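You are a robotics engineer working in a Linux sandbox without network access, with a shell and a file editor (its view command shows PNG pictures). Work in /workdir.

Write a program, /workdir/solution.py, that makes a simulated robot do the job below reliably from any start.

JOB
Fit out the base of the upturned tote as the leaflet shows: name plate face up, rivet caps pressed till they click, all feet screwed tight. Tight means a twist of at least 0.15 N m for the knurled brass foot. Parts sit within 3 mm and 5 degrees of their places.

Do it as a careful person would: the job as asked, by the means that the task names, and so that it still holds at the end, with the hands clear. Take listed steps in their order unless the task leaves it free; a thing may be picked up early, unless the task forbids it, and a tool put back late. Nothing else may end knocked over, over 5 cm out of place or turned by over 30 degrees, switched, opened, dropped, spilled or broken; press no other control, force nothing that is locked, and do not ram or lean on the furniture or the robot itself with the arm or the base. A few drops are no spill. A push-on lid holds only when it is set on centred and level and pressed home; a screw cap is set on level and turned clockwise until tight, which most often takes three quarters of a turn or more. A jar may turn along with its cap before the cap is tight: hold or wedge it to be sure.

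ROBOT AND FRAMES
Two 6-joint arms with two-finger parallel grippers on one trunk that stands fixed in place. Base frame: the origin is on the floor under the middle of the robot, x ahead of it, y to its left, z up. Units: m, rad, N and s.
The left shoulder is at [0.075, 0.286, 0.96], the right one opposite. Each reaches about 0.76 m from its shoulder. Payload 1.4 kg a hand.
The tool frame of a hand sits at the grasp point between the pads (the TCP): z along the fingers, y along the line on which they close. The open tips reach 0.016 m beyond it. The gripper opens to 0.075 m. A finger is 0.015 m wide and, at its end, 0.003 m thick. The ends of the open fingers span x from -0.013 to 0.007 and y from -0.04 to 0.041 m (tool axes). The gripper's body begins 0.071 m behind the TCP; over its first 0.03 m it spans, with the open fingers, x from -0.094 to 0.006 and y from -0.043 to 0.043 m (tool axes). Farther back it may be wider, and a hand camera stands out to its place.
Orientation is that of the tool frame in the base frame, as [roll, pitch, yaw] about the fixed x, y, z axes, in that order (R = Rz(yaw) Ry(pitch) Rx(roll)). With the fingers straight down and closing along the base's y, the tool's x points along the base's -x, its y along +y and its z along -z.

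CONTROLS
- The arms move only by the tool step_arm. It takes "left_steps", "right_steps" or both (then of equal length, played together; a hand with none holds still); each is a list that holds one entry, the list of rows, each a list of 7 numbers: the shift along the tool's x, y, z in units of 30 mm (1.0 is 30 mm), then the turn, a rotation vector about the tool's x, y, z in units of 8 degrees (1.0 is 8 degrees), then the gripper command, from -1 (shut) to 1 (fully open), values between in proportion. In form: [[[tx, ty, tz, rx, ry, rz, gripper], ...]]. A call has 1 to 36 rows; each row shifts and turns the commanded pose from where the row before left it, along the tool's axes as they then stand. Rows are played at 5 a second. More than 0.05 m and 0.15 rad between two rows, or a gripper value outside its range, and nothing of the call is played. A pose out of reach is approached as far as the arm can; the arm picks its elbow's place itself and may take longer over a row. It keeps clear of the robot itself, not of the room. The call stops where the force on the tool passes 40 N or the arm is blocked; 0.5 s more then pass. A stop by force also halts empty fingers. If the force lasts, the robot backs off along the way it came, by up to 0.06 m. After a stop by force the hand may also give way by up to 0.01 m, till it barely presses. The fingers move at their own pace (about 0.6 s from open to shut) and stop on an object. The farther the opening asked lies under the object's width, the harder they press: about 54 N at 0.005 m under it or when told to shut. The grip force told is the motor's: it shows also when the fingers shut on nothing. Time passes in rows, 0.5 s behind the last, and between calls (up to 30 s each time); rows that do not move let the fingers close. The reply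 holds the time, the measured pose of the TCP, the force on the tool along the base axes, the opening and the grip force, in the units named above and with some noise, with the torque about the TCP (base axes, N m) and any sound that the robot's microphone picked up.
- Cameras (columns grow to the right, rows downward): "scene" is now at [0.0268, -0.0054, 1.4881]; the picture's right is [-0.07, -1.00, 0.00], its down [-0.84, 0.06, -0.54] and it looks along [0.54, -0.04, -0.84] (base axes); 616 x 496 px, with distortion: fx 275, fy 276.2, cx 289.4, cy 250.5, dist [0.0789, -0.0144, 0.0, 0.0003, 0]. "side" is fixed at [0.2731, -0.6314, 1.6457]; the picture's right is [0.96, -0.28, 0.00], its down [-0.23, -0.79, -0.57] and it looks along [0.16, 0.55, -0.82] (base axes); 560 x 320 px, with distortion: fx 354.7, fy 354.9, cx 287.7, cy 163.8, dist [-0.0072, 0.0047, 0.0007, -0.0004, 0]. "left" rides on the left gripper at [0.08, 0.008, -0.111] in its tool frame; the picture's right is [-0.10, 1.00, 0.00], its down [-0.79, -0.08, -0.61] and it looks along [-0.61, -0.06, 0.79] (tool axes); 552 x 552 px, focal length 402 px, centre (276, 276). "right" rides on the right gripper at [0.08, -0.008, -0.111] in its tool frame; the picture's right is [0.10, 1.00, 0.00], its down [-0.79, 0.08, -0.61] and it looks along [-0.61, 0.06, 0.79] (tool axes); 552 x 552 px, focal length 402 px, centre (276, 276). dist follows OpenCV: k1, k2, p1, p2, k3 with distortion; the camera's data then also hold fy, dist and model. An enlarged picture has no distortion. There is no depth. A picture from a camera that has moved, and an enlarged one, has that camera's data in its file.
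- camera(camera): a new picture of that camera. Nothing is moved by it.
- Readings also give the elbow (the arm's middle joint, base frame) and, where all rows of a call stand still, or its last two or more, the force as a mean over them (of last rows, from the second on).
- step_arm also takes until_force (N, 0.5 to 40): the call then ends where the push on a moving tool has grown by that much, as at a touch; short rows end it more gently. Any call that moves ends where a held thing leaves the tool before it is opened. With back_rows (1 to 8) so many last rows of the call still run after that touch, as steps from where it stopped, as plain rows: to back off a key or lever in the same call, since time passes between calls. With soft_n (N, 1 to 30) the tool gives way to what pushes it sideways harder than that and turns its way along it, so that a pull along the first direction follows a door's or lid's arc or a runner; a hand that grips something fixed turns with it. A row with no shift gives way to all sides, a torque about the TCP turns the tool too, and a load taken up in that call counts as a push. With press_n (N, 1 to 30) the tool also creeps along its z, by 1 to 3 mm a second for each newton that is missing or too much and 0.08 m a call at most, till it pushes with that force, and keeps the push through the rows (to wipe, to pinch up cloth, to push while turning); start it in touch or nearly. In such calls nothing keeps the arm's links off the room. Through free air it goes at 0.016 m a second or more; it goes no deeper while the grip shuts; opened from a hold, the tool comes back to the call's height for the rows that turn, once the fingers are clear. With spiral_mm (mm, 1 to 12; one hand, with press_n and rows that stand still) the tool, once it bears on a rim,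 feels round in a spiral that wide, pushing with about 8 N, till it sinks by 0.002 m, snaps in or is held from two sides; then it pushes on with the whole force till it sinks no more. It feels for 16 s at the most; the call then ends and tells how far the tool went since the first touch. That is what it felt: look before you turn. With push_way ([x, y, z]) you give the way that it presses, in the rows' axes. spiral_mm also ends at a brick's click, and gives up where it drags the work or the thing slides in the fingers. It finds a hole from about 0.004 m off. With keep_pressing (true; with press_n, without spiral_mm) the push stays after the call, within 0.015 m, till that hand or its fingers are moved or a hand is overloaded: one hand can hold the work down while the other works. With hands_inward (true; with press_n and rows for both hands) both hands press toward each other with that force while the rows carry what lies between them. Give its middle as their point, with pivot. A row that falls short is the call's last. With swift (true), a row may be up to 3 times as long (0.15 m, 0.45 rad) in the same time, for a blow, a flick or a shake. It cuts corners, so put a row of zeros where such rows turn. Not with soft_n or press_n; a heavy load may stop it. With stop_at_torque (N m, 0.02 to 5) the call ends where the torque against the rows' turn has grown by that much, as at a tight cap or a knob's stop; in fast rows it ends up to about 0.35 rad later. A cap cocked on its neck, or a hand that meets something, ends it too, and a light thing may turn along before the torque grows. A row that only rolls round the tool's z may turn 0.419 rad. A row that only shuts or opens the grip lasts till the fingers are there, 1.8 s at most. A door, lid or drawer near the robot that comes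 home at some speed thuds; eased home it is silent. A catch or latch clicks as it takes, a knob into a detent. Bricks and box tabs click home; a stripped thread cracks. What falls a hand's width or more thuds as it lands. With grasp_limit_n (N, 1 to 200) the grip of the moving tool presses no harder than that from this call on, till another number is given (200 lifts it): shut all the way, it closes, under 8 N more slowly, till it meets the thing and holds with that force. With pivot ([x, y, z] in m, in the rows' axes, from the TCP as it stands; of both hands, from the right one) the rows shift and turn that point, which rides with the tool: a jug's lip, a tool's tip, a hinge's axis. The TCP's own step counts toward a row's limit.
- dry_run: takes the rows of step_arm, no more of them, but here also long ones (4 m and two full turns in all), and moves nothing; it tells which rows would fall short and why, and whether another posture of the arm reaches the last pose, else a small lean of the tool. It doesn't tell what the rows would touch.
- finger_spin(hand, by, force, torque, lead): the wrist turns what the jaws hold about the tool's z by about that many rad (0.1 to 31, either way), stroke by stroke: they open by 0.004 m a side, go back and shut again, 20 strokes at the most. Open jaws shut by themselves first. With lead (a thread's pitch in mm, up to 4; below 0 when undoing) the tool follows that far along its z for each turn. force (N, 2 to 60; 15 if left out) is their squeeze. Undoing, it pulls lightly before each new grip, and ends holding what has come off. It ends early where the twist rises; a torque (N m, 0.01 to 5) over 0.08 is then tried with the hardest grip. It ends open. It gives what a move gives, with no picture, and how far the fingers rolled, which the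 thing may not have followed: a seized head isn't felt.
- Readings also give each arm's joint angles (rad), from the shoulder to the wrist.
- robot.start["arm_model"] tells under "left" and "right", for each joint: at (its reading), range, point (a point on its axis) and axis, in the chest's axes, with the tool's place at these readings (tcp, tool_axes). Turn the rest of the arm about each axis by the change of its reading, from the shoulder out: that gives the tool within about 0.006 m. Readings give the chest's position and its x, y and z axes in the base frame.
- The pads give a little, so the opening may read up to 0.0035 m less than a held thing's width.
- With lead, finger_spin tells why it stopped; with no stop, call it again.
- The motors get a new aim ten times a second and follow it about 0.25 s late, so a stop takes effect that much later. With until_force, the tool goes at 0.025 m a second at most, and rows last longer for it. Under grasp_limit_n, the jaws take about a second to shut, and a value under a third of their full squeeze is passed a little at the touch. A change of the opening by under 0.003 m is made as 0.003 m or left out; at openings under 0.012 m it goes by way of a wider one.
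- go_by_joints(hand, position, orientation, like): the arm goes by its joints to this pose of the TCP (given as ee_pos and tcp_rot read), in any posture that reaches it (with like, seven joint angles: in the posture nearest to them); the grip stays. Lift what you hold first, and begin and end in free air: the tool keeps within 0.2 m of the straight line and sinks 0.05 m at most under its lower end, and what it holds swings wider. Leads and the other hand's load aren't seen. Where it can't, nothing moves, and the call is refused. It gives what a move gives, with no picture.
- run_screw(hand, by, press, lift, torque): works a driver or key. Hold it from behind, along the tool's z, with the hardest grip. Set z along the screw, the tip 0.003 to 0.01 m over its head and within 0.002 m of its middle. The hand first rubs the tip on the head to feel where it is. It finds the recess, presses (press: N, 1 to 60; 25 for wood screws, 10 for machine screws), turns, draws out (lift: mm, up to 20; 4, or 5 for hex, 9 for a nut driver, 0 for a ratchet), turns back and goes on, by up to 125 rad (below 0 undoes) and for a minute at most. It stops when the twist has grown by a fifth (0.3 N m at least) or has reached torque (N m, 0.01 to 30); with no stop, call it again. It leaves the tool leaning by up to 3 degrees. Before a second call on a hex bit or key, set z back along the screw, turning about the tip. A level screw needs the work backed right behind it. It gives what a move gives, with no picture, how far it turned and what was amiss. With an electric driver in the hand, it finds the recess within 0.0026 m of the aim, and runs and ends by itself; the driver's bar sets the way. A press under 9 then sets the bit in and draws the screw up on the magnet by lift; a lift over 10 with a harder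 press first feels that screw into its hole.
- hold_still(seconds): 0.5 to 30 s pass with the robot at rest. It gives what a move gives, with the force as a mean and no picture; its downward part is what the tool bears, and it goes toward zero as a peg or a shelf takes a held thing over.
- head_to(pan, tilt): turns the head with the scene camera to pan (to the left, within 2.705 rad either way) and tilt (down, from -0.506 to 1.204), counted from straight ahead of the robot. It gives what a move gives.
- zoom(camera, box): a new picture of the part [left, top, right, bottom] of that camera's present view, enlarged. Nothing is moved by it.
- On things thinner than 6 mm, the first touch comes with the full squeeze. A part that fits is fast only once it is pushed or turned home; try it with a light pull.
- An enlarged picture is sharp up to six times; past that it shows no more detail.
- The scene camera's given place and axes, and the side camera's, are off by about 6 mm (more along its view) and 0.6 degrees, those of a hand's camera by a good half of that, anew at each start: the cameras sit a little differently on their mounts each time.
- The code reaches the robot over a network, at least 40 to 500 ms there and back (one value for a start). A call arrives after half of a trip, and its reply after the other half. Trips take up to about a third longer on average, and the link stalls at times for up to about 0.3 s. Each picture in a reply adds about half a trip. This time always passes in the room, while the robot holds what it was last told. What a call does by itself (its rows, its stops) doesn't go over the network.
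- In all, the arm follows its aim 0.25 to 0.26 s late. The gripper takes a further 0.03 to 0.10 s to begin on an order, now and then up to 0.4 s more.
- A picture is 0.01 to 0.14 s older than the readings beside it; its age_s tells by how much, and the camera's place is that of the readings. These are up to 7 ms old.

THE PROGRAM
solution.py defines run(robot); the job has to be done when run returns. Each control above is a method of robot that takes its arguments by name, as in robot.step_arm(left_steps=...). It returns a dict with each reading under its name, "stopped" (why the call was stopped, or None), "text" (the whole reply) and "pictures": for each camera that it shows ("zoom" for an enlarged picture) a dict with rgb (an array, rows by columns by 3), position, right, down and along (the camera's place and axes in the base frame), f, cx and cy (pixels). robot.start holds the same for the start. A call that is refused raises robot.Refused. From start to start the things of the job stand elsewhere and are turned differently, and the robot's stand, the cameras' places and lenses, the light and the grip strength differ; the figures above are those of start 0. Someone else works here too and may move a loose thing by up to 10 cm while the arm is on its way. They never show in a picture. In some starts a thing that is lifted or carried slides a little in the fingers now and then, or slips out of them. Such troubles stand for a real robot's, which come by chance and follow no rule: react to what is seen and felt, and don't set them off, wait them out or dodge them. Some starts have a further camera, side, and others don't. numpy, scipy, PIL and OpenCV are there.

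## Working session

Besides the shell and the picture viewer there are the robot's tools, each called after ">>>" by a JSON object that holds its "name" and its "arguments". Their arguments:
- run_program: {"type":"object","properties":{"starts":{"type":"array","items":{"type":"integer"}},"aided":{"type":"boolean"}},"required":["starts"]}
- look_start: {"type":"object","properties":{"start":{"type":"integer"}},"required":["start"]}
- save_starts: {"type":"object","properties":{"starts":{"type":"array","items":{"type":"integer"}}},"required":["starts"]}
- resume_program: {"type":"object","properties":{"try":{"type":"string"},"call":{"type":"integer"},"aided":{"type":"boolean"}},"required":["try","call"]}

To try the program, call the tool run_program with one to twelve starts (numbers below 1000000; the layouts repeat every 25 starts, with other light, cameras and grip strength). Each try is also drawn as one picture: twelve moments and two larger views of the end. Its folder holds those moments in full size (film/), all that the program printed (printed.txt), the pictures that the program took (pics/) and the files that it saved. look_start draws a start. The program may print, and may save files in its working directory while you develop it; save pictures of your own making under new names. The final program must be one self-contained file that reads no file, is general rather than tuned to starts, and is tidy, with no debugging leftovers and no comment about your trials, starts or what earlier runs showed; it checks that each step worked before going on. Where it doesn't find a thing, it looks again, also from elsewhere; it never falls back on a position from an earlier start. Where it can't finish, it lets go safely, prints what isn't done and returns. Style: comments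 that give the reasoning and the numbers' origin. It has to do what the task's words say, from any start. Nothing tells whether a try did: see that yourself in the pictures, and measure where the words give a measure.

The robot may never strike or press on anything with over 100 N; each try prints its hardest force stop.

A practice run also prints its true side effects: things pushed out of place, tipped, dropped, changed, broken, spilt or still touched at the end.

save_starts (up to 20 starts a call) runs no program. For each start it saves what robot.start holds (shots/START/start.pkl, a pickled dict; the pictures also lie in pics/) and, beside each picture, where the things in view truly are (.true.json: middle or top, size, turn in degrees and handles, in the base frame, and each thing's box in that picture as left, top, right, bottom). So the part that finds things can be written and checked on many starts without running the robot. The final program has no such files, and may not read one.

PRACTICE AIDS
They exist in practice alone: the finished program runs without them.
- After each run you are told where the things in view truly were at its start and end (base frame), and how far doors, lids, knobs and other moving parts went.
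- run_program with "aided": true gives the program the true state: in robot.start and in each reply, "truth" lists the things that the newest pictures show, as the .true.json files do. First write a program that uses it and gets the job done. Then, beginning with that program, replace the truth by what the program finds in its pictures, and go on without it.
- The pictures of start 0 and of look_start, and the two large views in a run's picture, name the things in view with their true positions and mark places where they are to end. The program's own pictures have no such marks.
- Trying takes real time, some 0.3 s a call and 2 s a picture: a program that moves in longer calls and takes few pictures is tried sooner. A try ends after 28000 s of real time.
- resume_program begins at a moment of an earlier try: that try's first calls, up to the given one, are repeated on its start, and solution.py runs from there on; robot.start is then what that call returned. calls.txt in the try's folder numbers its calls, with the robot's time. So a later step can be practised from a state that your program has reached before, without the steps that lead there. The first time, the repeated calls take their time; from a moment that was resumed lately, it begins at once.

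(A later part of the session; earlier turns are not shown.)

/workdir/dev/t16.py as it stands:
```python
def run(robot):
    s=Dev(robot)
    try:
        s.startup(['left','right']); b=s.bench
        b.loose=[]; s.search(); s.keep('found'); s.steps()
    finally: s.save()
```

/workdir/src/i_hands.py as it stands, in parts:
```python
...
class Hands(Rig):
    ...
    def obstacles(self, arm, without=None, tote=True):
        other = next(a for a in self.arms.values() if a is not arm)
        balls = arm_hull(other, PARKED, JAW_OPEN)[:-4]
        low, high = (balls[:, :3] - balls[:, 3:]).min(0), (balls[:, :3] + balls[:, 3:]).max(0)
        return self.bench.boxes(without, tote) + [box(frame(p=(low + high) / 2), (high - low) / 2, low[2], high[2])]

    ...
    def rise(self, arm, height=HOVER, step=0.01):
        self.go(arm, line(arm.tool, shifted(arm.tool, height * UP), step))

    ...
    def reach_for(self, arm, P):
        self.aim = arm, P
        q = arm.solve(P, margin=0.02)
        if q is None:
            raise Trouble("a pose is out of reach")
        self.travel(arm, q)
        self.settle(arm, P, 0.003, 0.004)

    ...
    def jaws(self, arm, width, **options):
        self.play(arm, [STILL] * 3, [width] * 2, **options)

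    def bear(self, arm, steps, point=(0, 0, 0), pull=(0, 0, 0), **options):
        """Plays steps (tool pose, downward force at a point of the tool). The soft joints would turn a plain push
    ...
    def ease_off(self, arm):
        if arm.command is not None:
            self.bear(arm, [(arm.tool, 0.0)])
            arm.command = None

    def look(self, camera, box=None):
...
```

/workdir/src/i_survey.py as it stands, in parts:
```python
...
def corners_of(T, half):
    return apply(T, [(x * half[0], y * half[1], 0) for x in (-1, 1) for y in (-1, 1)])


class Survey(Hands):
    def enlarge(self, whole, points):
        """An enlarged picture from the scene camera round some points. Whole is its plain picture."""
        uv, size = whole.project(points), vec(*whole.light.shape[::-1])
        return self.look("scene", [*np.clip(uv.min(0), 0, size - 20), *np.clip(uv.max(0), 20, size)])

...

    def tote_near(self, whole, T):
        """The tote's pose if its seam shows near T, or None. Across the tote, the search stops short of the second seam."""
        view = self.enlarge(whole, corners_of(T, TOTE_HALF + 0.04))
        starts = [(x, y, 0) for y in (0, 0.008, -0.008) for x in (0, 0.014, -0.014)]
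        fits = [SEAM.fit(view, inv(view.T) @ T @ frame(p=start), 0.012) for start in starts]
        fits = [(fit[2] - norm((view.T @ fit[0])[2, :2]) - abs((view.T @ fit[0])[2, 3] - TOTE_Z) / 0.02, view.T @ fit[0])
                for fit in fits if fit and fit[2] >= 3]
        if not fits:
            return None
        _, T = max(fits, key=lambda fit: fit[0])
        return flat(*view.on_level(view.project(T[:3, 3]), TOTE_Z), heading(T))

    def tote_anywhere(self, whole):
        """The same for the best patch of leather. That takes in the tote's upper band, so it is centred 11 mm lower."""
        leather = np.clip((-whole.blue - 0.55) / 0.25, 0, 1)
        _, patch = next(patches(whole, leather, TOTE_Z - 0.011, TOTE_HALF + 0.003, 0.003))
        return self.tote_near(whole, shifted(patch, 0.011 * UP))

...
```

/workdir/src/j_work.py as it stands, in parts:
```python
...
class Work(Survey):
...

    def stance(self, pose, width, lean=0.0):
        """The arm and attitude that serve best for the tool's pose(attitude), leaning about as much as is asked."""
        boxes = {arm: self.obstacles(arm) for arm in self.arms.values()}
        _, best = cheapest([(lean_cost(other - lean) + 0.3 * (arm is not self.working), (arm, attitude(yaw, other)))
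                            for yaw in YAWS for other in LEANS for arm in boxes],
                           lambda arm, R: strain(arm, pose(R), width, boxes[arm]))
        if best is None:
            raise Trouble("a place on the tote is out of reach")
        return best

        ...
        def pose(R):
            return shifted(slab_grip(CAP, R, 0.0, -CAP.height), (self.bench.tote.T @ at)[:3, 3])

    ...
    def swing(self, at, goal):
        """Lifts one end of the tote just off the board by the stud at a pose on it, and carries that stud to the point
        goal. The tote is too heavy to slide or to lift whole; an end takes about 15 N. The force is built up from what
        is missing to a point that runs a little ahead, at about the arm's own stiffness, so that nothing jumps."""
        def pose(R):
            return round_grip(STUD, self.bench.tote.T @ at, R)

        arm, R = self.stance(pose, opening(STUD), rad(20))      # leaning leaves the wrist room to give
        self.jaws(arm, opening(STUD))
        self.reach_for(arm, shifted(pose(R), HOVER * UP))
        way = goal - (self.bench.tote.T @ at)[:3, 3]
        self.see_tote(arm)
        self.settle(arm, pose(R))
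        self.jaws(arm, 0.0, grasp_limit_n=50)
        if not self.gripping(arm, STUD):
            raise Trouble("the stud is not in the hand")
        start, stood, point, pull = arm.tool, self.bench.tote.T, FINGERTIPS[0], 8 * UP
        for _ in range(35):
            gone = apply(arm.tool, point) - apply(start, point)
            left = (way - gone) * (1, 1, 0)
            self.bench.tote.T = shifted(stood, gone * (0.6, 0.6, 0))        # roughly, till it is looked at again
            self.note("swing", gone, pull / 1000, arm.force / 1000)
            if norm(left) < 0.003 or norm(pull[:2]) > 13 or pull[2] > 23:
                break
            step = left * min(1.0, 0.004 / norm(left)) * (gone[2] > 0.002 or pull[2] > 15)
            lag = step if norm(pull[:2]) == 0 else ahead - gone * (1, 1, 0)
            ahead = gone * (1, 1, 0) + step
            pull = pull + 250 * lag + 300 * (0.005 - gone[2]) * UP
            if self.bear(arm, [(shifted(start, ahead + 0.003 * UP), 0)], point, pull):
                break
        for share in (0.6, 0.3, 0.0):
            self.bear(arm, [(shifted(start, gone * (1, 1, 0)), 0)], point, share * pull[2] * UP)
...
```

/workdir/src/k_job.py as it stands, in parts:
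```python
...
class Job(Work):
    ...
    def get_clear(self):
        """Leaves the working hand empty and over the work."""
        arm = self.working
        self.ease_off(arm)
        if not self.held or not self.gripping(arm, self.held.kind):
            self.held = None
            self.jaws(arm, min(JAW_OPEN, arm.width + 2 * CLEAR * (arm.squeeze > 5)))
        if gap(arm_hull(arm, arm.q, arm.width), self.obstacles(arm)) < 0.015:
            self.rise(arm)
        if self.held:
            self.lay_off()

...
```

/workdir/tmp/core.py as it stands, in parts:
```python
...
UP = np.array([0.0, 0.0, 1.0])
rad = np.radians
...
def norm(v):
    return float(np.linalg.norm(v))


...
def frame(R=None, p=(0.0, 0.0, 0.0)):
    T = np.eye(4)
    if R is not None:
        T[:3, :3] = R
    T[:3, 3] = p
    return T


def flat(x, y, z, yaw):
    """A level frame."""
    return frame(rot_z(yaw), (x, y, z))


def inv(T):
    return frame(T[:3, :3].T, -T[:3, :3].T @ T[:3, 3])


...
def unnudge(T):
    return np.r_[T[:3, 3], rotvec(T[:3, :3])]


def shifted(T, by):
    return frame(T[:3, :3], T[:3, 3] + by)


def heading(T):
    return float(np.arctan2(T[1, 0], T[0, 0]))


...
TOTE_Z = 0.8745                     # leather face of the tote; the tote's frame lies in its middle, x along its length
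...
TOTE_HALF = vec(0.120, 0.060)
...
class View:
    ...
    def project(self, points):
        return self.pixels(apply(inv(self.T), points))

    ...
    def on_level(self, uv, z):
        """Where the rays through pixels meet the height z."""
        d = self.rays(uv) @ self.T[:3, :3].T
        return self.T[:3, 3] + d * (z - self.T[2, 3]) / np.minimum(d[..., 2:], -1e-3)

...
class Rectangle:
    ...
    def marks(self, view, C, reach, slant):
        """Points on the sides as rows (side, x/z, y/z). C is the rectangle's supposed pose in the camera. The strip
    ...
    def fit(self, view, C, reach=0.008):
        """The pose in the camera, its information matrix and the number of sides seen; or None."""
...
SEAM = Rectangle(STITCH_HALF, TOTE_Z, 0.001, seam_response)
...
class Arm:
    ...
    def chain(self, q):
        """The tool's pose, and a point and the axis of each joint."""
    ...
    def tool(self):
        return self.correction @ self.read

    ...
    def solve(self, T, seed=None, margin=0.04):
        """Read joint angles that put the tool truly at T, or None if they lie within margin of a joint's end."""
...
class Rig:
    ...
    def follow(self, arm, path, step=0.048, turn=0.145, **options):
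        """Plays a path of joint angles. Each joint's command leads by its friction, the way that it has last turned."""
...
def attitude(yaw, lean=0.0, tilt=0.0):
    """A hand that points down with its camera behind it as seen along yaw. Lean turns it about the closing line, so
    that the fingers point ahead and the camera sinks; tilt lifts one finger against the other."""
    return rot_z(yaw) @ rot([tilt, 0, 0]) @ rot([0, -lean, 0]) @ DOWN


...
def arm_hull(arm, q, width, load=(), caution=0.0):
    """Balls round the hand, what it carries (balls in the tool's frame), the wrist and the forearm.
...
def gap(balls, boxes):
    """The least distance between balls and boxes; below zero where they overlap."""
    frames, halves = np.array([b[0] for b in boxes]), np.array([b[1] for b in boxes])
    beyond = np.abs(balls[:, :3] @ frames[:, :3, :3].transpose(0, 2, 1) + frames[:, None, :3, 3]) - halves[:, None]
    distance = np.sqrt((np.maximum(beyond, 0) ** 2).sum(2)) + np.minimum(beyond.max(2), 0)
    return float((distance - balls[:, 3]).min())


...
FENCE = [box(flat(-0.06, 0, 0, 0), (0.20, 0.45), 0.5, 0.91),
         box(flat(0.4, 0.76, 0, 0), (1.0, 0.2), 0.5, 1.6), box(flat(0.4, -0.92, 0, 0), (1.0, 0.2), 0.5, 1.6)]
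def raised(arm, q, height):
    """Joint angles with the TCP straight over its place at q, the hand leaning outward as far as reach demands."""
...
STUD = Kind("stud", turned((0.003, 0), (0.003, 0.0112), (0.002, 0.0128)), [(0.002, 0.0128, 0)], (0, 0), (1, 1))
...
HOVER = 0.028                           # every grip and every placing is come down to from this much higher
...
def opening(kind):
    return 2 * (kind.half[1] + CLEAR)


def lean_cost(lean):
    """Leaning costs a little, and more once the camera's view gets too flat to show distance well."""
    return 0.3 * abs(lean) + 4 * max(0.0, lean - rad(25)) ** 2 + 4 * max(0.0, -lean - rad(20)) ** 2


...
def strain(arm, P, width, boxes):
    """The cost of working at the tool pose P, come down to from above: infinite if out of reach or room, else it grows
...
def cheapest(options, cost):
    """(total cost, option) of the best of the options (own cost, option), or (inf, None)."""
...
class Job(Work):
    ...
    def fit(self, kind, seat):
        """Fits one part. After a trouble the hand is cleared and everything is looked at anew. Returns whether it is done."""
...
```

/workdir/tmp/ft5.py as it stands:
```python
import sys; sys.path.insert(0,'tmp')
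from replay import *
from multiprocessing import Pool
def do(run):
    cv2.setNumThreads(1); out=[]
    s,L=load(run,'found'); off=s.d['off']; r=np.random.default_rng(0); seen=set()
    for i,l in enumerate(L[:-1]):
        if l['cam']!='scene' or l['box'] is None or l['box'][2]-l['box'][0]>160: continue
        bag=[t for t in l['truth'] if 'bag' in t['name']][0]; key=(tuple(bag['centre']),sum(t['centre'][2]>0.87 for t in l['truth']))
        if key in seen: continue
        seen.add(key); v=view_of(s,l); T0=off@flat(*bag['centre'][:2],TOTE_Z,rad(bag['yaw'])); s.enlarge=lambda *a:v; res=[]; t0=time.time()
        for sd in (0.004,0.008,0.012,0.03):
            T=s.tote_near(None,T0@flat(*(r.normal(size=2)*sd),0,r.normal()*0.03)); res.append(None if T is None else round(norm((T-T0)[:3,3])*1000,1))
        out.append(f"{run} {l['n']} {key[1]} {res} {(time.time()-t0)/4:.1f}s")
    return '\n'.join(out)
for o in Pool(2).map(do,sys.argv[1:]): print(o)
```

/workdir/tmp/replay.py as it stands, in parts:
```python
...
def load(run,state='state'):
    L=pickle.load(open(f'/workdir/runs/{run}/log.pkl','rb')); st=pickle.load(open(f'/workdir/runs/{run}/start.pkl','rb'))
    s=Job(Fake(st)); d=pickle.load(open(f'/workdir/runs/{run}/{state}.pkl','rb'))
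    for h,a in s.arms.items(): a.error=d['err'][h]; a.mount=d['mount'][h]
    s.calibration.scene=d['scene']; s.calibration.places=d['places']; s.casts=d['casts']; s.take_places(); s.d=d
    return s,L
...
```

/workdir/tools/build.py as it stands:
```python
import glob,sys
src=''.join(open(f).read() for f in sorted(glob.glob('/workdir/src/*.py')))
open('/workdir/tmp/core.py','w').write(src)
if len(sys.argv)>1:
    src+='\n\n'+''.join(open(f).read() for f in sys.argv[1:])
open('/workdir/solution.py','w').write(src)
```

```bash
cd /workdir && python3 - <<'E'
p='src/i_survey.py'; s=open(p).read()
old=s[s.index('    def tote_near'):s.index('    def tote_anywhere')]
new='''    def tote_near(self, whole, T):
        """The tote's pose if its seam shows near T, or None. Across the tote, the search stops short of the second seam.
        The whole seam gives 104 marks, and 70 of them show past the runners; a chance fit has about 30."""
        view = self.enlarge(whole, corners_of(T, TOTE_HALF + 0.04))
        starts = [(x, y, 0) for y in (0, 0.008, -0.008) for x in (0, 0.014, -0.014)]
        fits = [SEAM.fit(view, inv(view.T) @ T @ frame(p=start), 0.012) for start in starts]
        fits = [(len(SEAM.marks(view, fit[0], 0.002, 0.01)), view.T @ fit[0]) for fit in fits if fit and fit[2] >= 3]
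        fits = [(marks - 1000 * abs(T[2, 3] - TOTE_Z), T) for marks, T in fits if marks > 45]
        if not fits:
            return None
        _, T = max(fits, key=lambda fit: fit[0])
        return flat(*view.on_level(view.project(T[:3, 3]), TOTE_Z), heading(T))

'''
s=s.replace(old,new); open(p,'w').write(s)
E
python3 tools/build.py dev/common.py dev/t16.py && time python3 tmp/ft5.py 039_start4 039_start10 042_start9 044_start0 045_start2 045_start3 044_start3 036_start6 036_start7 | awk '{$1=$1};1' | cut -c1-90
```

```text
039_start4 6 0 [0.4, 0.4, 0.4, None] 0.4s
039_start4 162 0 [0.9, 0.9, 0.9, None] 0.4s
039_start4 190 0 [0.8, 0.8, 0.8, 0.8] 0.5s
039_start4 741 7 [1.2, 1.1, 1.2, None] 0.5s
039_start4 870 7 [0.9, 0.9, 0.9, None] 0.5s
039_start4 1079 8 [0.8, 0.7, 0.8, None] 0.5s
039_start10 6 0 [0.4, 0.4, 0.4, None] 0.4s
039_start10 200 0 [0.7, 0.7, 0.7, None] 0.4s
039_start10 233 0 [0.8, 0.7, 0.8, 0.8] 0.5s
039_start10 355 2 [0.7, 0.7, 0.7, None] 0.5s
042_start9 6 0 [0.2, 0.2, 0.3, None] 0.4s
042_start9 137 0 [0.6, 0.6, 0.6, None] 0.4s
042_start9 164 0 [0.5, 0.5, 0.5, 0.5] 0.5s
042_start9 351 2 [1.1, 2.3, 1.1, None] 0.5s
042_start9 593 2 [0.6, 0.6, 0.6, None] 0.5s
042_start9 621 2 [1.0, 1.0, 1.0, None] 0.5s
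042_start9 1303 7 [1.4, 1.4, None, 1.4] 0.4s
044_start0 6 0 [0.8, 0.8, 0.8, None] 0.4s
044_start0 143 0 [1.5, 1.5, 1.5, None] 0.4s
044_start0 171 0 [1.5, 1.5, 1.5, 1.5] 0.5s
044_start0 200 0 [1.8, 1.8, 1.8, None] 0.4s
044_start0 230 0 [1.3, 1.3, 1.3, None] 0.4s
044_start0 773 6 [1.8, 1.8, 1.8, None] 0.4s
044_start0 1014 7 [1.6, 1.6, None, 1.6] 0.4s
044_start0 1255 8 [1.7, 1.7, 1.7, 1.7] 0.4s
045_start2 6 0 [0.6, 0.6, 0.6, None] 0.4s
045_start2 229 0 [0.9, 0.9, 0.9, None] 0.4s
045_start2 339 2 [0.9, 0.9, 0.9, 0.9] 0.5s
045_start3 6 0 [0.3, 0.3, 0.3, None] 0.4s
045_start3 170 0 [1.1, 1.1, 1.1, None] 0.4s
045_start3 276 0 [0.8, 0.8, 0.8, 0.8] 0.5s
045_start3 693 3 [0.9, 0.9, 0.9, None] 0.4s
045_start3 1329 8 [0.2, 0.2, 0.2, None] 0.4s
044_start3 6 0 [0.2, 0.2, 0.2, None] 0.4s
044_start3 166 0 [0.2, 0.2, 0.2, None] 0.4s
044_start3 194 0 [0.3, 0.3, 0.3, 0.3] 0.5s
044_start3 1096 8 [0.7, 0.7, 0.7, None] 0.4s
036_start6 6 0 [0.1, 0.1, 0.1, None] 0.4s
036_start6 149 0 [0.7, 0.7, 0.7, None] 0.4s
036_start6 184 0 [1.7, 1.7, 1.7, 1.7] 0.5s
036_start6 503 5 [1.4, 1.4, 1.4, None] 0.4s
036_start6 836 5 [0.7, 0.7, 0.7, None] 0.4s
036_start6 1326 6 [1.1, 0.7, 1.1, None] 0.4s
036_start6 1709 8 [1.1, 1.1, None, 1.1] 0.4s
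036_start6 1790 8 [0.7, 0.7, 0.7, 0.7] 0.5s
036_start7 6 0 [0.5, 0.5, 0.5, None] 0.4s
036_start7 417 1 [0.4, 0.4, 0.4, None] 0.4s
036_start7 499 2 [0.5, 0.5, 0.5, 0.5] 0.5s
036_start7 581 3 [0.4, 0.4, 0.4, None] 0.4s
real	0m49.253s
user	1m24.981s
sys	0m2.181s
```

```bash
cd /workdir && grep -h -E "inspect|search" runs/045_start2/printed.txt | cut -c1-110 | head -50; for r in 044_start0 042_start9 039_start4 039_start10 045_start3; do echo $r; grep -h -E "inspect" runs/$r/printed.txt | awk '{printf "%s ", $5}'; echo; done
```

```text
69 inspect plate right 1.02 [562.5, -272.4, 757.0] 0
74 inspect runner left 1.25 [476.4, 231.3, 757.0] 0
77 inspect runner left 1.24 [547.8, 234.3, 757.0] 0
80 inspect foot left 1.25 [337.9, 252.8, 749.0] 0
84 inspect foot right 1.18 [385.1, -209.7, 749.0] 0
87 inspect foot right 1.21 [385.8, -351.7, 749.0] 0
90 inspect cap right 0.25 [508.0, -349.5, 749.0] 0
93 inspect cap right 1.32 [627.2, -211.0, 749.0] 0
95 search right 38.0 135.1
101 inspect foot left -0.19 [628.9, -56.1, 754.1] 115
103 search left 33.9 100.9
107 inspect foot left 1.15 [655.8, -48.1, 740.0] 0
109 search left 17.5 70.4
114 search right 13.7 54.7
120 inspect cap left -0.13 [713.8, 197.3, 740.0] 0
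124 search right 10.9 42.4
129 search left 5.4 32.5
134 search right 4.8 27.7
138 inspect cap right 0.33 [362.5, -356.7, 759.2] 127
141 inspect cap right 0.45 [363.0, -356.7, 759.0] 180
144 inspect cap right -0.5 [300.5, -435.2, 747.1] 91
149 inspect cap left -0.15 [500.7, 102.5, 759.3] 129
154 inspect cap right -0.49 [435.5, -359.6, 756.1] 90
157 search left 4.1 23.3
162 search right 3.9 19.6
169 inspect cap left -0.29 [624.7, -59.5, 759.2] 125
174 inspect cap right -0.17 [452.2, -192.5, 749.0] 0
178 inspect cap left -0.26 [717.9, 154.8, 750.3] 130
181 inspect cap left 0.01 [570.8, 197.1, 749.0] 0
183 search left 2.7 16.2
192 inspect cap right 1.2 [503.2, -349.8, 749.0] 0
248 inspect foot right 1.25 [672.3, -126.8, 740.0] 0
352 inspect cap right 1.33 [627.7, -211.6, 749.0] 0
044_start0
1.09 1.16 1.12 1.15 1.17 1.25 1.26 1.62 1.43 1.13 0.66 1.58 
042_start9
1.09 1.16 1.01 1.08 1.11 1.49 1.65 1.1 0.99 0.4 0.35 -0.68 -0.79 -0.69 -0.28 -0.11 -0.45 -0.2 -0.23 -0.08 -0.16 -0.25 -0.39 -0.02 -0.22 0.04 -0.11 -0.64 -0.24 -0.07 1.78 2.01 0.96 1.04 1.01 
039_start4
0.96 1.19 1.1 -0.47 1.11 1.11 1.3 0.03 1.36 1.72 1.1 1.11 1.0 
039_start10
1.16 1.14 1.2 1.14 1.13 1.56 1.8 -0.36 -0.36 1.15 1.09 1.11 1.94 1.97 
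045_start3
0.96 1.16 1.12 0.89 1.15 1.42 1.22 1.21 1.18 0.88 0.99 
```

>>> {"name": "run_program", "arguments": {"starts": [3,1], "aided": true}}

```text
start 3: the program ran to its end; ended at 749 s after 274 calls; force stops 0; side effects: ft bag is still touched; picture: runs/046_start3/film.png
truly, at the start (base frame, m): upturned tote bag middle [0.495, -0.02, 0.818], turned -90.0 degrees; leather runner middle [0.487, 0.255, 0.759], turned -90.0 degrees; leather runner middle [0.553, 0.255, 0.759], turned -90.0 degrees; brass name plate middle [0.55, -0.245, 0.758], turned -90.0 degrees; rivet cap middle [0.356, -0.127, 0.754], turned 13.0 degrees; rivet cap middle [0.533, -0.307, 0.754], turned -165.0 degrees; knurled brass foot middle [0.369, 0.101, 0.757], turned 141.0 degrees; knurled brass foot middle [0.641, 0.024, 0.748], turned 110.0 degrees; knurled brass foot middle [0.457, -0.32, 0.757], turned 70.0 degrees; knurled brass foot middle [0.611, -0.103, 0.757], turned 162.0 degrees; tote job board middle [0.475, 0.0, 0.748], turned -90.0 degrees
truly, at the end (base frame, m): upturned tote bag middle [0.479, -0.058, 0.818], turned -100.0 degrees; leather runner middle [0.487, 0.255, 0.759], turned -90.0 degrees; leather runner middle [0.553, 0.255, 0.759], turned -90.0 degrees; brass name plate middle [0.55, -0.245, 0.758], turned -90.0 degrees; rivet cap middle [0.388, -0.33, 0.754], turned -172.0 degrees; rivet cap middle [0.533, -0.307, 0.754], turned -165.0 degrees; knurled brass foot middle [0.369, 0.101, 0.757], turned 141.0 degrees; knurled brass foot middle [0.381, 0.181, 0.757], turned 45.0 degrees; knurled brass foot middle [0.457, -0.32, 0.757], turned 70.0 degrees; knurled brass foot middle [0.611, -0.103, 0.757], turned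 162.0 degrees; tote job board middle [0.475, 0.0, 0.748], turned -90.0 degrees; tote leaflet middle [0.809, 0.102, 0.873], turned -88.0 degrees
oot [614.3, -123.9, 749.0] 0.36 0.36 False
227 aside cap [384.4, -345.4, 749.0] 0.0 0.0 False
227 aside foot [396.5, 170.7, 749.0] 0.0 0.0 False
227 walk [[4.6, 50.6, 0.0], [78.4, 39.1, 0.0]]
230 first left [4.0, 4.0, 4.0] [[-3.0, -1.4, 3.4], [-2.9, -1.3, 3.6], [-3.0, -1.5, 3.1]]
232 swing [0.0, 0.0, 0.0] [0.0, 0.0, 8.0] [0.2, 0.3, -0.1]
233 swing [0.1, -1.0, 2.4] [0.0, 0.0, 9.5] [5.1, -4.1, -10.8]
234 swing [1.3, -0.3, 2.1] [0.9, 0.4, 10.3] [8.6, -5.7, -8.6]
235 swing [2.0, 0.6, 1.6] [1.5, 0.7, 11.2] [-9.5, 4.0, -16.4]
236 swing [2.3, 0.8, 2.1] [2.2, 1.0, 12.2] [0.1, -0.6, -12.2]
237 swing [4.4, 0.0, 2.4] [2.1, 0.9, 13.0] [9.1, -9.8, -9.6]
238 swing [6.6, -0.3, 2.0] [2.5, 1.5, 13.8] [-9.6, 2.3, -16.0]
239 swing [8.5, -1.3, 3.5] [2.8, 2.1, 14.7] [2.5, -4.8, -15.2]
240 swing [10.0, -1.8, 3.7] [2.3, 2.3, 15.2] [3.3, -7.4, -13.5]
241 swing [12.7, -1.4, 3.4] [2.8, 3.0, 15.5] [-17.5, 5.8, -19.4]
242 swing [15.8, -0.9, 4.0] [3.0, 3.4, 16.0] [-16.8, 6.7, -20.8]
243 swing [18.1, 0.7, 4.7] [3.1, 3.8, 16.3] [-8.3, 0.1, -18.4]
244 swing [22.5, 1.2, 6.0] [3.3, 3.9, 16.4] [-10.5, 0.6, -16.8]
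245 swing [26.5, 3.1, 5.9] [3.1, 4.3, 16.1] [-7.0, -1.5, -16.9]
246 swing [31.2, 5.9, 5.8] [2.9, 4.5, 15.8] [-17.1, 5.3, -19.5]
247 swing [34.4, 8.0, 5.7] [2.5, 4.4, 15.6] [-12.1, 1.3, -18.6]
248 swing [36.0, 9.1, 4.4] [2.5, 4.4, 15.4] [-9.5, -0.1, -18.4]
249 swing [39.7, 12.0, 3.6] [2.9, 4.8, 15.6] [-10.9, 0.5, -17.9]
250 swing [43.7, 13.9, 4.4] [2.8, 4.7, 16.0] [-10.0, -0.3, -17.8]
251 swing [46.9, 17.0, 5.3] [2.6, 4.8, 16.1] [-20.1, 6.1, -20.3]
252 swing [50.3, 20.6, 5.2] [2.5, 4.7, 16.0] [-18.9, 5.4, -20.1]
253 swing [53.1, 22.5, 5.0] [2.5, 4.4, 16.0] [-7.7, -1.1, -17.0]
254 swing [56.7, 25.2, 6.0] [2.6, 4.5, 16.0] [1.6, -5.7, -14.6]
255 swing [60.4, 27.4, 6.1] [2.5, 4.5, 15.7] [-16.4, 4.0, -18.8]
256 swing [60.9, 27.7, 6.3] [2.3, 4.5, 15.4] [0.9, -7.4, -12.3]
257 swing [63.2, 29.4, 7.6] [2.9, 5.1, 15.0] [-0.3, -6.3, -11.4]
258 swing [64.8, 31.0, 8.5] [3.1, 5.4, 14.2] [3.8, -8.6, -11.6]
Fitting a plate: a pose is out of reach.
Fitting a plate: a pose is out of reach.
Fitting a plate: a pose is out of reach.
Fitting a plate: a pose is out of reach.
Fitting a plate: a pose is out of reach.
Fitting a plate: a pose is out of reach.
Fitting a plate: a pose is out of reach.
Fitting a plate: a pose is out of reach.
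Fitting a plate: a pose is out of reach.
Fitting a plate: a pose is out of reach.
Fitting a plate: a pose is out of reach.
Fitting a plate: a pose is out of reach.
GAVE UP

start 1: the program ran to its end; ended at 2504 s after 1354 calls; force stops 0; side effects: none; picture: runs/046_start1/film.png
truly, at the start (base frame, m): upturned tote bag middle [0.47, -0.085, 0.818], turned -92.0 degrees; leather runner middle [0.473, 0.19, 0.759], turned -92.0 degrees; leather runner middle [0.539, 0.188, 0.759], turned -92.0 degrees; brass name plate middle [0.515, -0.312, 0.758], turned -92.0 degrees; rivet cap middle [0.475, -0.408, 0.754], turned -85.0 degrees; knurled brass foot middle [0.367, 0.242, 0.757], turned 178.0 degrees; knurled brass foot middle [0.597, 0.247, 0.757], turned 71.0 degrees; knurled brass foot middle [0.585, -0.091, 0.757], turned -144.0 degrees; knurled brass foot middle [0.418, -0.277, 0.757], turned 162.0 degrees
truly, at the end (base frame, m): upturned tote bag middle [0.437, -0.085, 0.818], turned -93.0 degrees; leather runner middle [0.401, -0.083, 0.876], turned -93.0 degrees; leather runner middle [0.474, -0.086, 0.876], turned -93.0 degrees; brass name plate middle [0.437, -0.086, 0.875], turned -92.0 degrees; rivet cap middle [0.435, -0.116, 0.883], turned -118.0 degrees; rivet cap middle [0.438, -0.054, 0.883], turned -37.0 degrees; knurled brass foot middle [0.478, -0.002, 0.887], turned -116.0 degrees; knurled brass foot middle [0.396, -0.168, 0.887], turned 35.0 degrees; knurled brass foot middle [0.47, -0.172, 0.887], turned 81.0 degrees; knurled brass foot middle [0.404, 0.002, 0.887], turned -100.0 degrees
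orque grew by the amount asked; the commanded pose is now the measured one [-20.0, 20.0, -100.0] [0.5, 0.2, 0.1] 0.0202 29.0
1226 seated foot True [86.4, 37.2, 6.0] 0.5
1227 DONE ('foot', [85.2, 37.5, 12.5], 173.0, 0, 'bag', [0.437, -0.085, 0.818], -93.0, 0) t 2210.1 cpu 160
kept foot2 at call 1227
1227 choose foot [605.5, 250.8, 749.0] left 0.95 35
1233 spot foot 1.23 [1.2, 1.7, 0.0] 0
1243 going on 0.62 True 35
1245 first left [5.0, 5.0, 5.0] [[-0.2, 1.5, 1.7], [-0.5, 1.8, 2.2], [0.0, 1.2, 1.3]]
1249 aim [[-0.7, -0.3]] over [[-0.8, -1.2, 16.9]]
1253 dab [[-0.8, -1.9, 12.3]] [[-1.8, -0.7, 9.5]] 0.99 [85.0, -36.6, 16.5] 130.0 0
1259 seated foot True [85.8, -37.2, 8.6] 1.4
1259 stroke right 1.0 0.0 131.0 -19.0
1265 first right [5.0, 5.0, 5.0] [[1.8, -1.1, -2.1], [1.9, -1.1, -1.9], [1.8, -1.1, -2.3]]
1265 seated foot True [85.9, -37.2, 10.1] 0.2
1271 turn 0.0 149 None [-80.0, -80.0, 50.0] [1.7, 1.8, 3.8] 0.0209 34.2
1275 seated foot True [86.2, -36.9, 9.4] 0.3
1279 turn 0.41 150 None [40.0, -100.0, 60.0] [-3.9, 0.3, 0.1] 0.0202 32.8
1283 seated foot True [86.2, -36.8, 8.9] 0.4
1287 turn 0.83 150 None [180.0, -110.0, 30.0] [2.9, 0.9, 4.3] 0.0202 32.7
1291 seated foot True [86.2, -36.8, 8.5] 0.4
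1295 turn 1.25 150 None [170.0, -30.0, 80.0] [3.4, 1.7, 2.9] 0.0202 32.1
1299 seated foot True [86.2, -37.1, 8.1] 0.5
1304 turn 1.66 149 None [60.0, 50.0, 80.0] [2.4, 0.6, 0.2] 0.0202 31.7
1308 seated foot True [86.2, -37.0, 7.4] 0.3
1311 turn 2.08 149 None [260.0, -10.0, 50.0] [-2.0, -0.9, -0.8] 0.0202 31.8
1315 seated foot True [86.0, -37.0, 6.6] 0.5
1319 turn 2.49 150 None [10.0, -60.0, 50.0] [0.5, 0.7, 0.7] 0.0202 31.7
1323 seated foot True [86.2, -37.2, 6.5] 0.6
1327 turn 2.91 150 None [70.0, -30.0, 90.0] [1.1, 0.7, 0.7] 0.0202 32.3
1331 seated foot True [86.0, -37.2, 5.7] 0.5
1334 turn 3.33 149 None [110.0, 100.0, 80.0] [6.5, 2.3, 2.8] 0.0202 31.4
1338 seated foot True [85.8, -37.2, 5.2] 0.5
1342 turn 3.74 134 stopped in row 28 (right hand): the torque grew by the amount asked; the commanded pose is now the measured one [-70.0, 60.0, -50.0] [-0.2, -0.1, 0.1] 0.0202 32.1
1345 seated foot True [85.8, -37.2, 4.7] 0.6
1349 turn 4.11 26 stopped in row 7 (right hand): the torque grew by the amount asked; the commanded pose is now the measured one [-40.0, 60.0, -90.0] [1.6, 1.8, 0.7] 0.0202 30.2
1352 seated foot True [85.9, -37.2, 4.9] 0.1
1353 DONE ('foot', [85.0, -36.6, 12.5], 128.0, 0, 'bag', [0.437, -0.085, 0.818], -93.0, 0) t 2497.3 cpu 166
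kept foot3 at call 1353
```

```bash
cd /workdir && grep -v -E "^[0-9]+ (turn|seated|aim|dab|swing|spot|first)" runs/046_start3/printed.txt | cut -c1-220 | head -70; echo; grep -v -E "^[0-9]+ (turn|seated|aim|dab|swing|spot|first|inspect|search)" runs/046_start1/printed.txt | cut -c1-200 | head -80
```

```text
left misfit 5.3
right misfit 5.2
59 off [ 0.0073 -0.015   0.    ] -0.03153156689148551
kept state at call 59
68 inspect plate right 0.92 [547.0, -265.4, 757.0] 0
72 inspect runner left 1.14 [503.8, 241.2, 757.0] 0
75 inspect runner left 1.16 [569.7, 240.7, 757.0] 0
80 inspect cap right 1.44 [528.1, -325.4, 749.0] 0
84 inspect cap right 1.07 [360.7, -136.0, 749.0] 0
88 inspect foot right 1.2 [453.9, -336.1, 749.0] 0
92 inspect foot left 1.15 [379.7, 83.4, 749.0] 0
96 search right 57.2 134.1
101 search left 28.8 82.6
105 inspect foot left 1.18 [648.9, 3.2, 740.0] 0
107 search left 15.9 56.6
114 inspect foot right 1.21 [614.3, -123.9, 749.0] 0
kept found at call 114
114 places [40.0, 25.9, 25.5, 44.8, 26.3, 25.4, 44.5, 43.2, 43.8] [0.0, 0.4, 0.0, 10.0, 0.36]
114 places [40.0, 12.8, 12.8, 12.0, 11.8, 9.7, 11.0, 7.8, 8.4, 7.1, 10.0] [0.0, 0.4, 0.0, 1.29, 0.36]
114 room [-68.6, -68.6] 0
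114 aside cap [360.7, -136.0, 749.0] 0.0 inf True
135 aside foot [379.7, 83.4, 749.0] 0.0 0.0 False
135 aside foot [648.9, 3.2, 740.0] inf 1.29 False
135 aside foot [614.3, -123.9, 749.0] inf 0.36 False
135 walk [[-68.6, -68.6, 0.0], [-68.6, -68.6, 0.0]]
180 walk [[-4.8, -3.1, -0.0], [-27.9, -1.4, -0.0]]
206 walk [[-3.1, 2.5, 0.0], [1.2, 2.4, 0.0]]
206 aside cap [528.1, -325.4, 749.0] 0.0 0.0 False
206 aside foot [453.9, -336.1, 749.0] 0.0 0.0 False
206 aside foot [379.7, 83.4, 749.0] 0.0 0.0 False
206 aside foot [648.9, 3.2, 740.0] 1.29 1.29 True
227 aside foot [614.3, -123.9, 749.0] 0.36 0.36 False
227 aside cap [384.4, -345.4, 749.0] 0.0 0.0 False
227 places [100.7, 5.1, 4.8, 6.1, 4.7, 4.6, 5.8, 4.8, 5.3] [0.0, 0.0, 0.0, 0.0, 0.36, 0.0, 0.0]
227 room [41.5, 44.9] -16
227 aside cap [528.1, -325.4, 749.0] 0.0 0.0 False
227 aside foot [453.9, -336.1, 749.0] 0.0 0.0 False
227 aside foot [379.7, 83.4, 749.0] 0.0 0.0 False
227 aside foot [614.3, -123.9, 749.0] 0.36 0.36 False
227 aside cap [384.4, -345.4, 749.0] 0.0 0.0 False
227 aside foot [396.5, 170.7, 749.0] 0.0 0.0 False
227 walk [[4.6, 50.6, 0.0], [78.4, 39.1, 0.0]]
Fitting a plate: a pose is out of reach.
Fitting a plate: a pose is out of reach.
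Fitting a plate: a pose is out of reach.
Fitting a plate: a pose is out of reach.
Fitting a plate: a pose is out of reach.
Fitting a plate: a pose is out of reach.
Fitting a plate: a pose is out of reach.
Fitting a plate: a pose is out of reach.
Fitting a plate: a pose is out of reach.
Fitting a plate: a pose is out of reach.
Fitting a plate: a pose is out of reach.
Fitting a plate: a pose is out of reach.
GAVE UP

left misfit 6.7
right misfit 18.8
79 off [ 0.0124 -0.0001  0.    ] -0.009108144077826452
kept state at call 79
kept found at call 139
139 places [40.0, 7.1, 6.6, 8.3, 7.9, 8.9, 12.4, 26.0, 26.8] [0.0, 0.0, 1.1, 0.72]
139 room [-37.0, 0.0] 0
139 aside foot [428.8, -277.1, 749.0] 0.0 0.0 False
139 aside cap [608.1, -2.6, 749.0] inf 1.1 False
139 aside foot [593.8, -89.9, 749.0] inf 0.72 False
139 walk [[-37.0, 0.0, 0.0], [-37.0, 0.0, 0.0]]
170 walk [[-5.9, -4.5, 0.0], [-33.4, -1.9, 0.0]]
202 walk [[-2.9, 0.3, 0.0], [-4.8, 0.4, 0.0]]
202 aside foot [428.8, -277.1, 749.0] 0.03 0.03 False
202 aside cap [608.1, -2.6, 749.0] 1.1 1.1 False
202 aside foot [593.8, -89.9, 749.0] 0.72 0.72 False
202 choose plate [522.7, -314.0, 757.0] right 0.31 10
212 going on 0.26 True 9
225 DONE ('plate', [1.0, 0.1, 0.5], 1.0, 0, 'bag', [0.437, -0.085, 0.818], -93.0, 0) t 567.2 cpu 77
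kept plate0 at call 225
225 choose cap [483.0, -410.4, 749.0] right 0.01 0
240 going on 0.03 True 0
280 HEARD : snap
280 press 12 11.0 [-2.9, 0.6, 2.5] True None
284 DONE ('cap', [-31.0, -0.6, 8.5], 56.0, 0, 'bag', [0.437, -0.085, 0.818], -93.0, 0) t 651.1 cpu 83
kept cap0 at call 284
284 choose cap [608.1, -2.6, 749.0] left 1.4 35
303 going on 0.3 True 35
Fitting a cap: the cap does not go on.
487 choose cap [337.1, -279.5, 749.0] right 0.0 0
502 going on 0.0 True 1
571 press 12 13.6 [-1.1, -1.6, 1.2] False None
572 HEARD : snap
572 press 19 20.0 [-0.9, -2.2, 2.5] True None
576 DONE ('cap', [31.0, 0.6, 8.5], -24.0, 0, 'bag', [0.437, -0.085, 0.818], -93.0, 0) t 993.3 cpu 104
kept cap1 at call 576
576 choose runner [549.9, 191.7, 757.0] left 1.33 35
595 going on 1.06 True 35
608 DONE ('runner', [-0.9, 37.0, 1.5], 0.0, 0, 'bag', [0.437, -0.085, 0.818], -93.0, 0) t 1051.6 cpu 113
kept runner0 at call 608
608 choose runner [485.3, 193.7, 757.0] left 0.62 30
618 going on inf True 30
Fitting a runner: the runner cannot be brought on as it is held.
629 choose runner [484.1, 194.9, 757.0] left 1.29 30
648 going on 0.53 True 30
687 DONE ('runner', [-0.1, -36.1, 1.5], 0.0, 0, 'bag', [0.437, -0.085, 0.818], -93.0, 0) t 1165.7 cpu 124
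kept runner1 at call 687
687 choose foot [379.7, 241.3, 749.0] left 0.26 25
698 going on 0.13 True 25
734 stroke left 1.53 35.0 15.0 -85.0
888 DONE ('foot', [-85.0, 36.6, 12.5], -24.0, 0, 'bag', [0.437, -0.085, 0.818], -93.0, 0) t 1523.6 cpu 139
kept foot0 at call 888
888 choose foot [428.8, -277.1, 749.0] right 0.12 -10
901 going on 0.07 True -10
919 stroke left 1.14 20.0 30.0 -110.0
1065 DONE ('foot', [-84.2, -37.5, 12.5], -7.0, 0, 'bag', [0.437, -0.085, 0.818], -93.0, 0) t 1885.1 cpu 149
kept foot1 at call 1065
1065 choose foot [593.8, -89.9, 749.0] right 0.71 35
1082 going on 0.31 True 35
1116 stroke right 1.05 10.0 97.0 -53.0
1227 DONE ('foot', [85.2, 37.5, 12.5], 173.0, 0, 'bag', [0.437, -0.085, 0.818], -93.0, 0) t 2210.1 cpu 160
kept foot2 at call 1227
1227 choose foot [605.5, 250.8, 749.0] left 0.95 35
1243 going on 0.62 True 35
1259 stroke right 1.0 0.0 131.0 -19.0
1353 DONE ('foot', [85.0, -36.6, 12.5], 128.0, 0, 'bag', [0.437, -0.085, 0.818], -93.0, 0) t 2497.3 cpu 166
kept foot3 at call 1353
```

View /workdir/runs/046_start3/film.png

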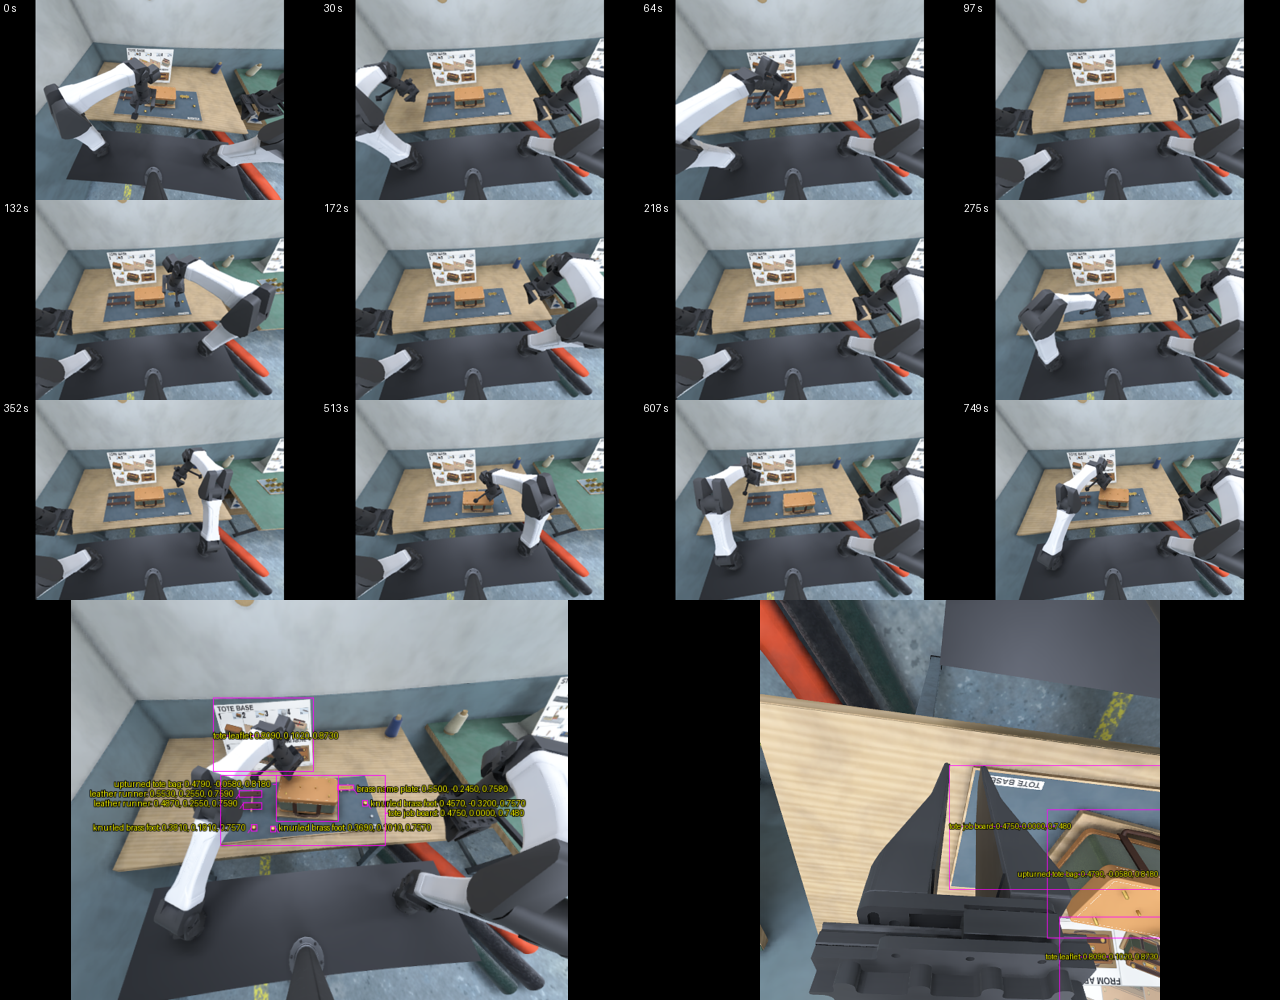

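```bash
cd /workdir && awk '$1>=284 && $1<=490' runs/046_start1/printed.txt | grep -E "dab|first|aim" | cut -c1-150 | head -50; awk '$1>=608 && $1<=690' runs/046_start1/printed.txt | cut -c1-200
```

```text
306 first left [5.0, 5.0, 5.0] [[-1.1, 1.8, 1.9], [-1.1, 1.9, 2.0], [-1.1, 1.8, 1.8]]
311 aim [[-0.8, -0.5]] over [[-1.4, 0.0, 15.4]]
315 dab [[-2.2, 0.8, 10.3]] [[-3.5, -1.6, 11.1]] 0.0 [32.0, 1.7, 12.5] 156.0 4
327 aim [[-1.7, -1.5]] over [[-1.1, -2.4, 13.1]]
331 dab [[-0.6, -2.5, 9.6]] [[0.2, -0.7, 10.1]] 0.0 [35.9, 2.9, 13.5] 156.0 1
339 aim [[-1.5, -1.1]] over [[-2.4, -0.8, 15.6]]
343 dab [[-2.7, -0.3, 9.8]] [[0.8, 2.5, 9.9]] 0.0 [35.7, 5.9, 13.5] 155.0 1
347 aim [[-1.1, -0.9]] over [[-2.1, -1.0, 13.1]]
351 dab [[-1.8, -1.4, 9.0]] [[0.3, 0.9, 9.7]] 0.0 [34.8, 3.8, 13.5] 155.0 1
359 aim [[-0.4, -0.4]] over [[-0.1, -0.5, 13.5]]
363 dab [[1.0, -0.6, 11.2]] [[2.5, 1.2, 9.7]] 0.0 [36.8, 3.9, 13.5] 154.0 1
369 aim [[-0.5, -0.4]] over [[0.4, -0.7, 13.1]]
373 dab [[1.2, -0.0, 11.1]] [[3.0, 2.4, 9.3]] 0.0 [37.8, 5.0, 13.5] 154.0 2
378 aim [[-0.6, -0.4]] over [[-1.0, -1.2, 14.6]]
382 dab [[-1.9, -1.9, 9.1]] [[-1.5, -1.2, 8.4]] 0.54 [33.0, 0.7, 12.5] 154.0 4
385 aim [[-1.0, -0.7]] over [[-1.3, -1.3, 15.2]]
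389 dab [[-1.2, -0.9, 8.9]] [[-0.3, -0.6, 9.8]] 0.0 [33.9, 2.8, 13.5] 153.0 6
400 aim [[-0.5, 0.0]] over [[-0.7, 0.5, 14.7]]
404 dab [[-1.7, -0.3, 9.4]] [[-0.1, 0.7, 9.3]] 0.0 [35.8, 3.9, 13.5] 153.0 1
419 aim [[-0.1, 0.2]] over [[0.5, -0.4, 15.1]]
423 dab [[-0.2, -0.9, 9.0]] [[3.0, 2.2, 8.1]] 0.01 [38.8, 5.0, 12.5] 153.0 0
428 aim [[-0.1, 0.3]] over [[0.1, -0.7, 13.6]]
432 dab [[-0.3, -1.4, 9.5]] [[1.6, 1.2, 9.3]] 0.0 [36.8, 3.9, 13.5] 152.0 1
437 aim [[0.1, 0.6]] over [[-0.3, -0.2, 12.3]]
441 dab [[-0.6, 0.3, 9.7]] [[1.2, 2.1, 9.3]] 0.0 [36.8, 4.9, 13.5] 153.0 1
456 aim [[1.1, 0.8]] over [[1.4, 1.4, 15.2]]
460 dab [[1.6, 0.1, 8.9]] [[3.0, 2.2, 3.9]] 0.08 [38.7, 6.0, 8.5] 152.0 1
465 aim [[1.3, 1.2]] over [[0.6, 2.1, 14.4]]
469 dab [[0.9, 2.8, 9.4]] [[2.0, 3.6, 3.4]] 0.0 [37.7, 7.0, 7.5] 152.0 1
608 seated runner True [-0.8, 37.0, -1.1] 0.3
608 DONE ('runner', [-0.9, 37.0, 1.5], 0.0, 0, 'bag', [0.437, -0.085, 0.818], -93.0, 0) t 1051.6 cpu 113
608 choose runner [485.3, 193.7, 757.0] left 0.62 30
611 spot runner 1.16 [0.9, 0.4, 0.0] 0
618 going on inf True 30
625 spot runner 1.06 [-0.0, 1.1, 1.9] 0
629 choose runner [484.1, 194.9, 757.0] left 1.29 30
633 spot runner 1.13 [0.4, 1.5, 0.0] 0
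648 going on 0.53 True 30
650 first left [2.0, 2.0, 1.0] [[0.5, 2.1, -0.4], [0.9, 0.6, 2.7], [-1.3, 2.5, -6.0]]
655 aim [[-0.7, 0.1], [-0.7, 0.2]] over [[-1.1, 0.9, 20.0], [-1.1, 1.0, 20.2]]
658 dab [[-0.7, 2.0, 15.5], [-0.7, 2.4, 14.2]] [[-2.1, 2.2, 12.7], [-2.1, 1.7, 12.4]] 0.0 [-2.2, -35.2, 15.5] 0.0 1
665 aim [[-1.0, -0.0], [-1.0, 0.0]] over [[-2.0, 0.5, 13.6], [-2.0, 0.8, 14.3]]
668 dab [[-1.8, 0.6, 12.5], [-1.8, 1.6, 13.1]] [[-1.1, 1.2, 12.2], [-1.1, 2.2, 11.8]] 0.0 [-1.2, -35.1, 14.5] 0.0 1
678 aim [[-0.2, 0.1], [-0.2, -0.2]] over [[0.5, 0.7, 18.9], [0.5, 0.4, 19.0]]
681 dab [[0.2, 0.2, 10.2], [0.2, -0.1, 10.0]] [[0.0, 0.4, 3.4], [0.0, 0.1, 3.2]] 1.0 [-0.1, -37.1, 6.5] 0.0 0
687 seated runner True [-0.6, -36.8, -1.1] 0.1
687 DONE ('runner', [-0.1, -36.1, 1.5], 0.0, 0, 'bag', [0.437, -0.085, 0.818], -93.0, 0) t 1165.7 cpu 124
687 choose foot [379.7, 241.3, 749.0] left 0.26 25
690 spot foot 1.25 [1.6, 3.3, 0.0] 0
```

```bash
cd /workdir && python3 - <<'E'
def sub(p,a,b):
    s=open(p).read(); assert s.count(a)==1,(p,a,s.count(a)); open(p,'w').write(s.replace(a,b))
sub('src/i_hands.py','''            self.bear(arm, [(arm.tool, 0.0)])
            arm.command = None
''','''            self.follow(arm, [arm.command, arm.q], 0.015, 0.1)
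            arm.command = None
''')
sub('src/j_work.py','''    def stance(self, pose, width, lean=0.0):
        """The arm and attitude that serve best for the tool's pose(attitude), leaning about as much as is asked."""
        boxes = {arm: self.obstacles(arm) for arm in self.arms.values()}
        _, best = cheapest([(lean_cost(other - lean) + 0.3 * (arm is not self.working), (arm, attitude(yaw, other)))
                            for yaw in YAWS for other in LEANS for arm in boxes],
                           lambda arm, R: strain(arm, pose(R), width, boxes[arm]))
''','''    def stance(self, pose, width, lean=0.0, way=(0, 0, 0)):
        """The arm and attitude that serve best for the tool's pose(attitude), leaning about as much as is asked, and for
        going some way on from there."""
        def cost(arm, R):
            return strain(arm, pose(R), width, boxes[arm]) + min(3.0, strain(arm, shifted(pose(R), way), width, FENCE))

        boxes = {arm: self.obstacles(arm) for arm in self.arms.values()}
        _, best = cheapest([(lean_cost(other - lean) + 0.3 * (arm is not self.working), (arm, attitude(yaw, other)))
                            for yaw in YAWS for other in LEANS for arm in boxes], cost)
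''')
sub('src/j_work.py','''        arm, R = self.stance(pose, opening(STUD), rad(20))      # leaning leaves the wrist room to give
        self.jaws(arm, opening(STUD))
        self.reach_for(arm, shifted(pose(R), HOVER * UP))
        way = goal - (self.bench.tote.T @ at)[:3, 3]
''','''        way = goal - (self.bench.tote.T @ at)[:3, 3]
        arm, R = self.stance(pose, opening(STUD), rad(20), way)     # leaning leaves the wrist room to give
        self.jaws(arm, opening(STUD))
        self.reach_for(arm, shifted(pose(R), HOVER * UP))
''')
sub('src/j_work.py','''            if norm(left) < 0.003 or norm(pull[:2]) > 13 or pull[2] > 23:
''','''            if norm(left) < 0.003 or norm(pull[:2]) > 13 or pull[2] > 23 or arm.solve(shifted(start, gone), arm.q) is None:
''')
sub('src/k_job.py','''        if gap(arm_hull(arm, arm.q, arm.width), self.obstacles(arm)) < 0.015:
            self.rise(arm)
''','''        q = raised(arm, arm.q, arm.tool[2, 3] + HOVER)      # this also works at the very end of the arm's reach
        if gap(arm_hull(arm, arm.q, arm.width), self.obstacles(arm)) < 0.015 and q is not None:
            self.follow(arm, [arm.q + (q - arm.q) * share for share in np.linspace(0, 1, 4)])
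''')
E
python3 - <<'E'
import sys; sys.path.insert(0,'/workdir/tmp')
from replay import *
s,L=load('046_start1','found')
d=[]
for l in L:
    if l['cam'] in s.arms:
        a=s.arms[l['cam']]; d.append(unnudge(inv(a.chain(l['q'])[0])@l['read'])*1000)
print(np.abs(d).max(0),np.std(d,0))
E
```

```text
[1.08  0.739 0.777 3.191 2.926 2.886] [0.346 0.29  0.28  1.055 0.963 1.022]
```

```bash
cd /workdir && python3 tools/build.py dev/common.py dev/t16.py && python3 -c "import ast;ast.parse(open('solution.py').read())"
```

```text
(no output)
```

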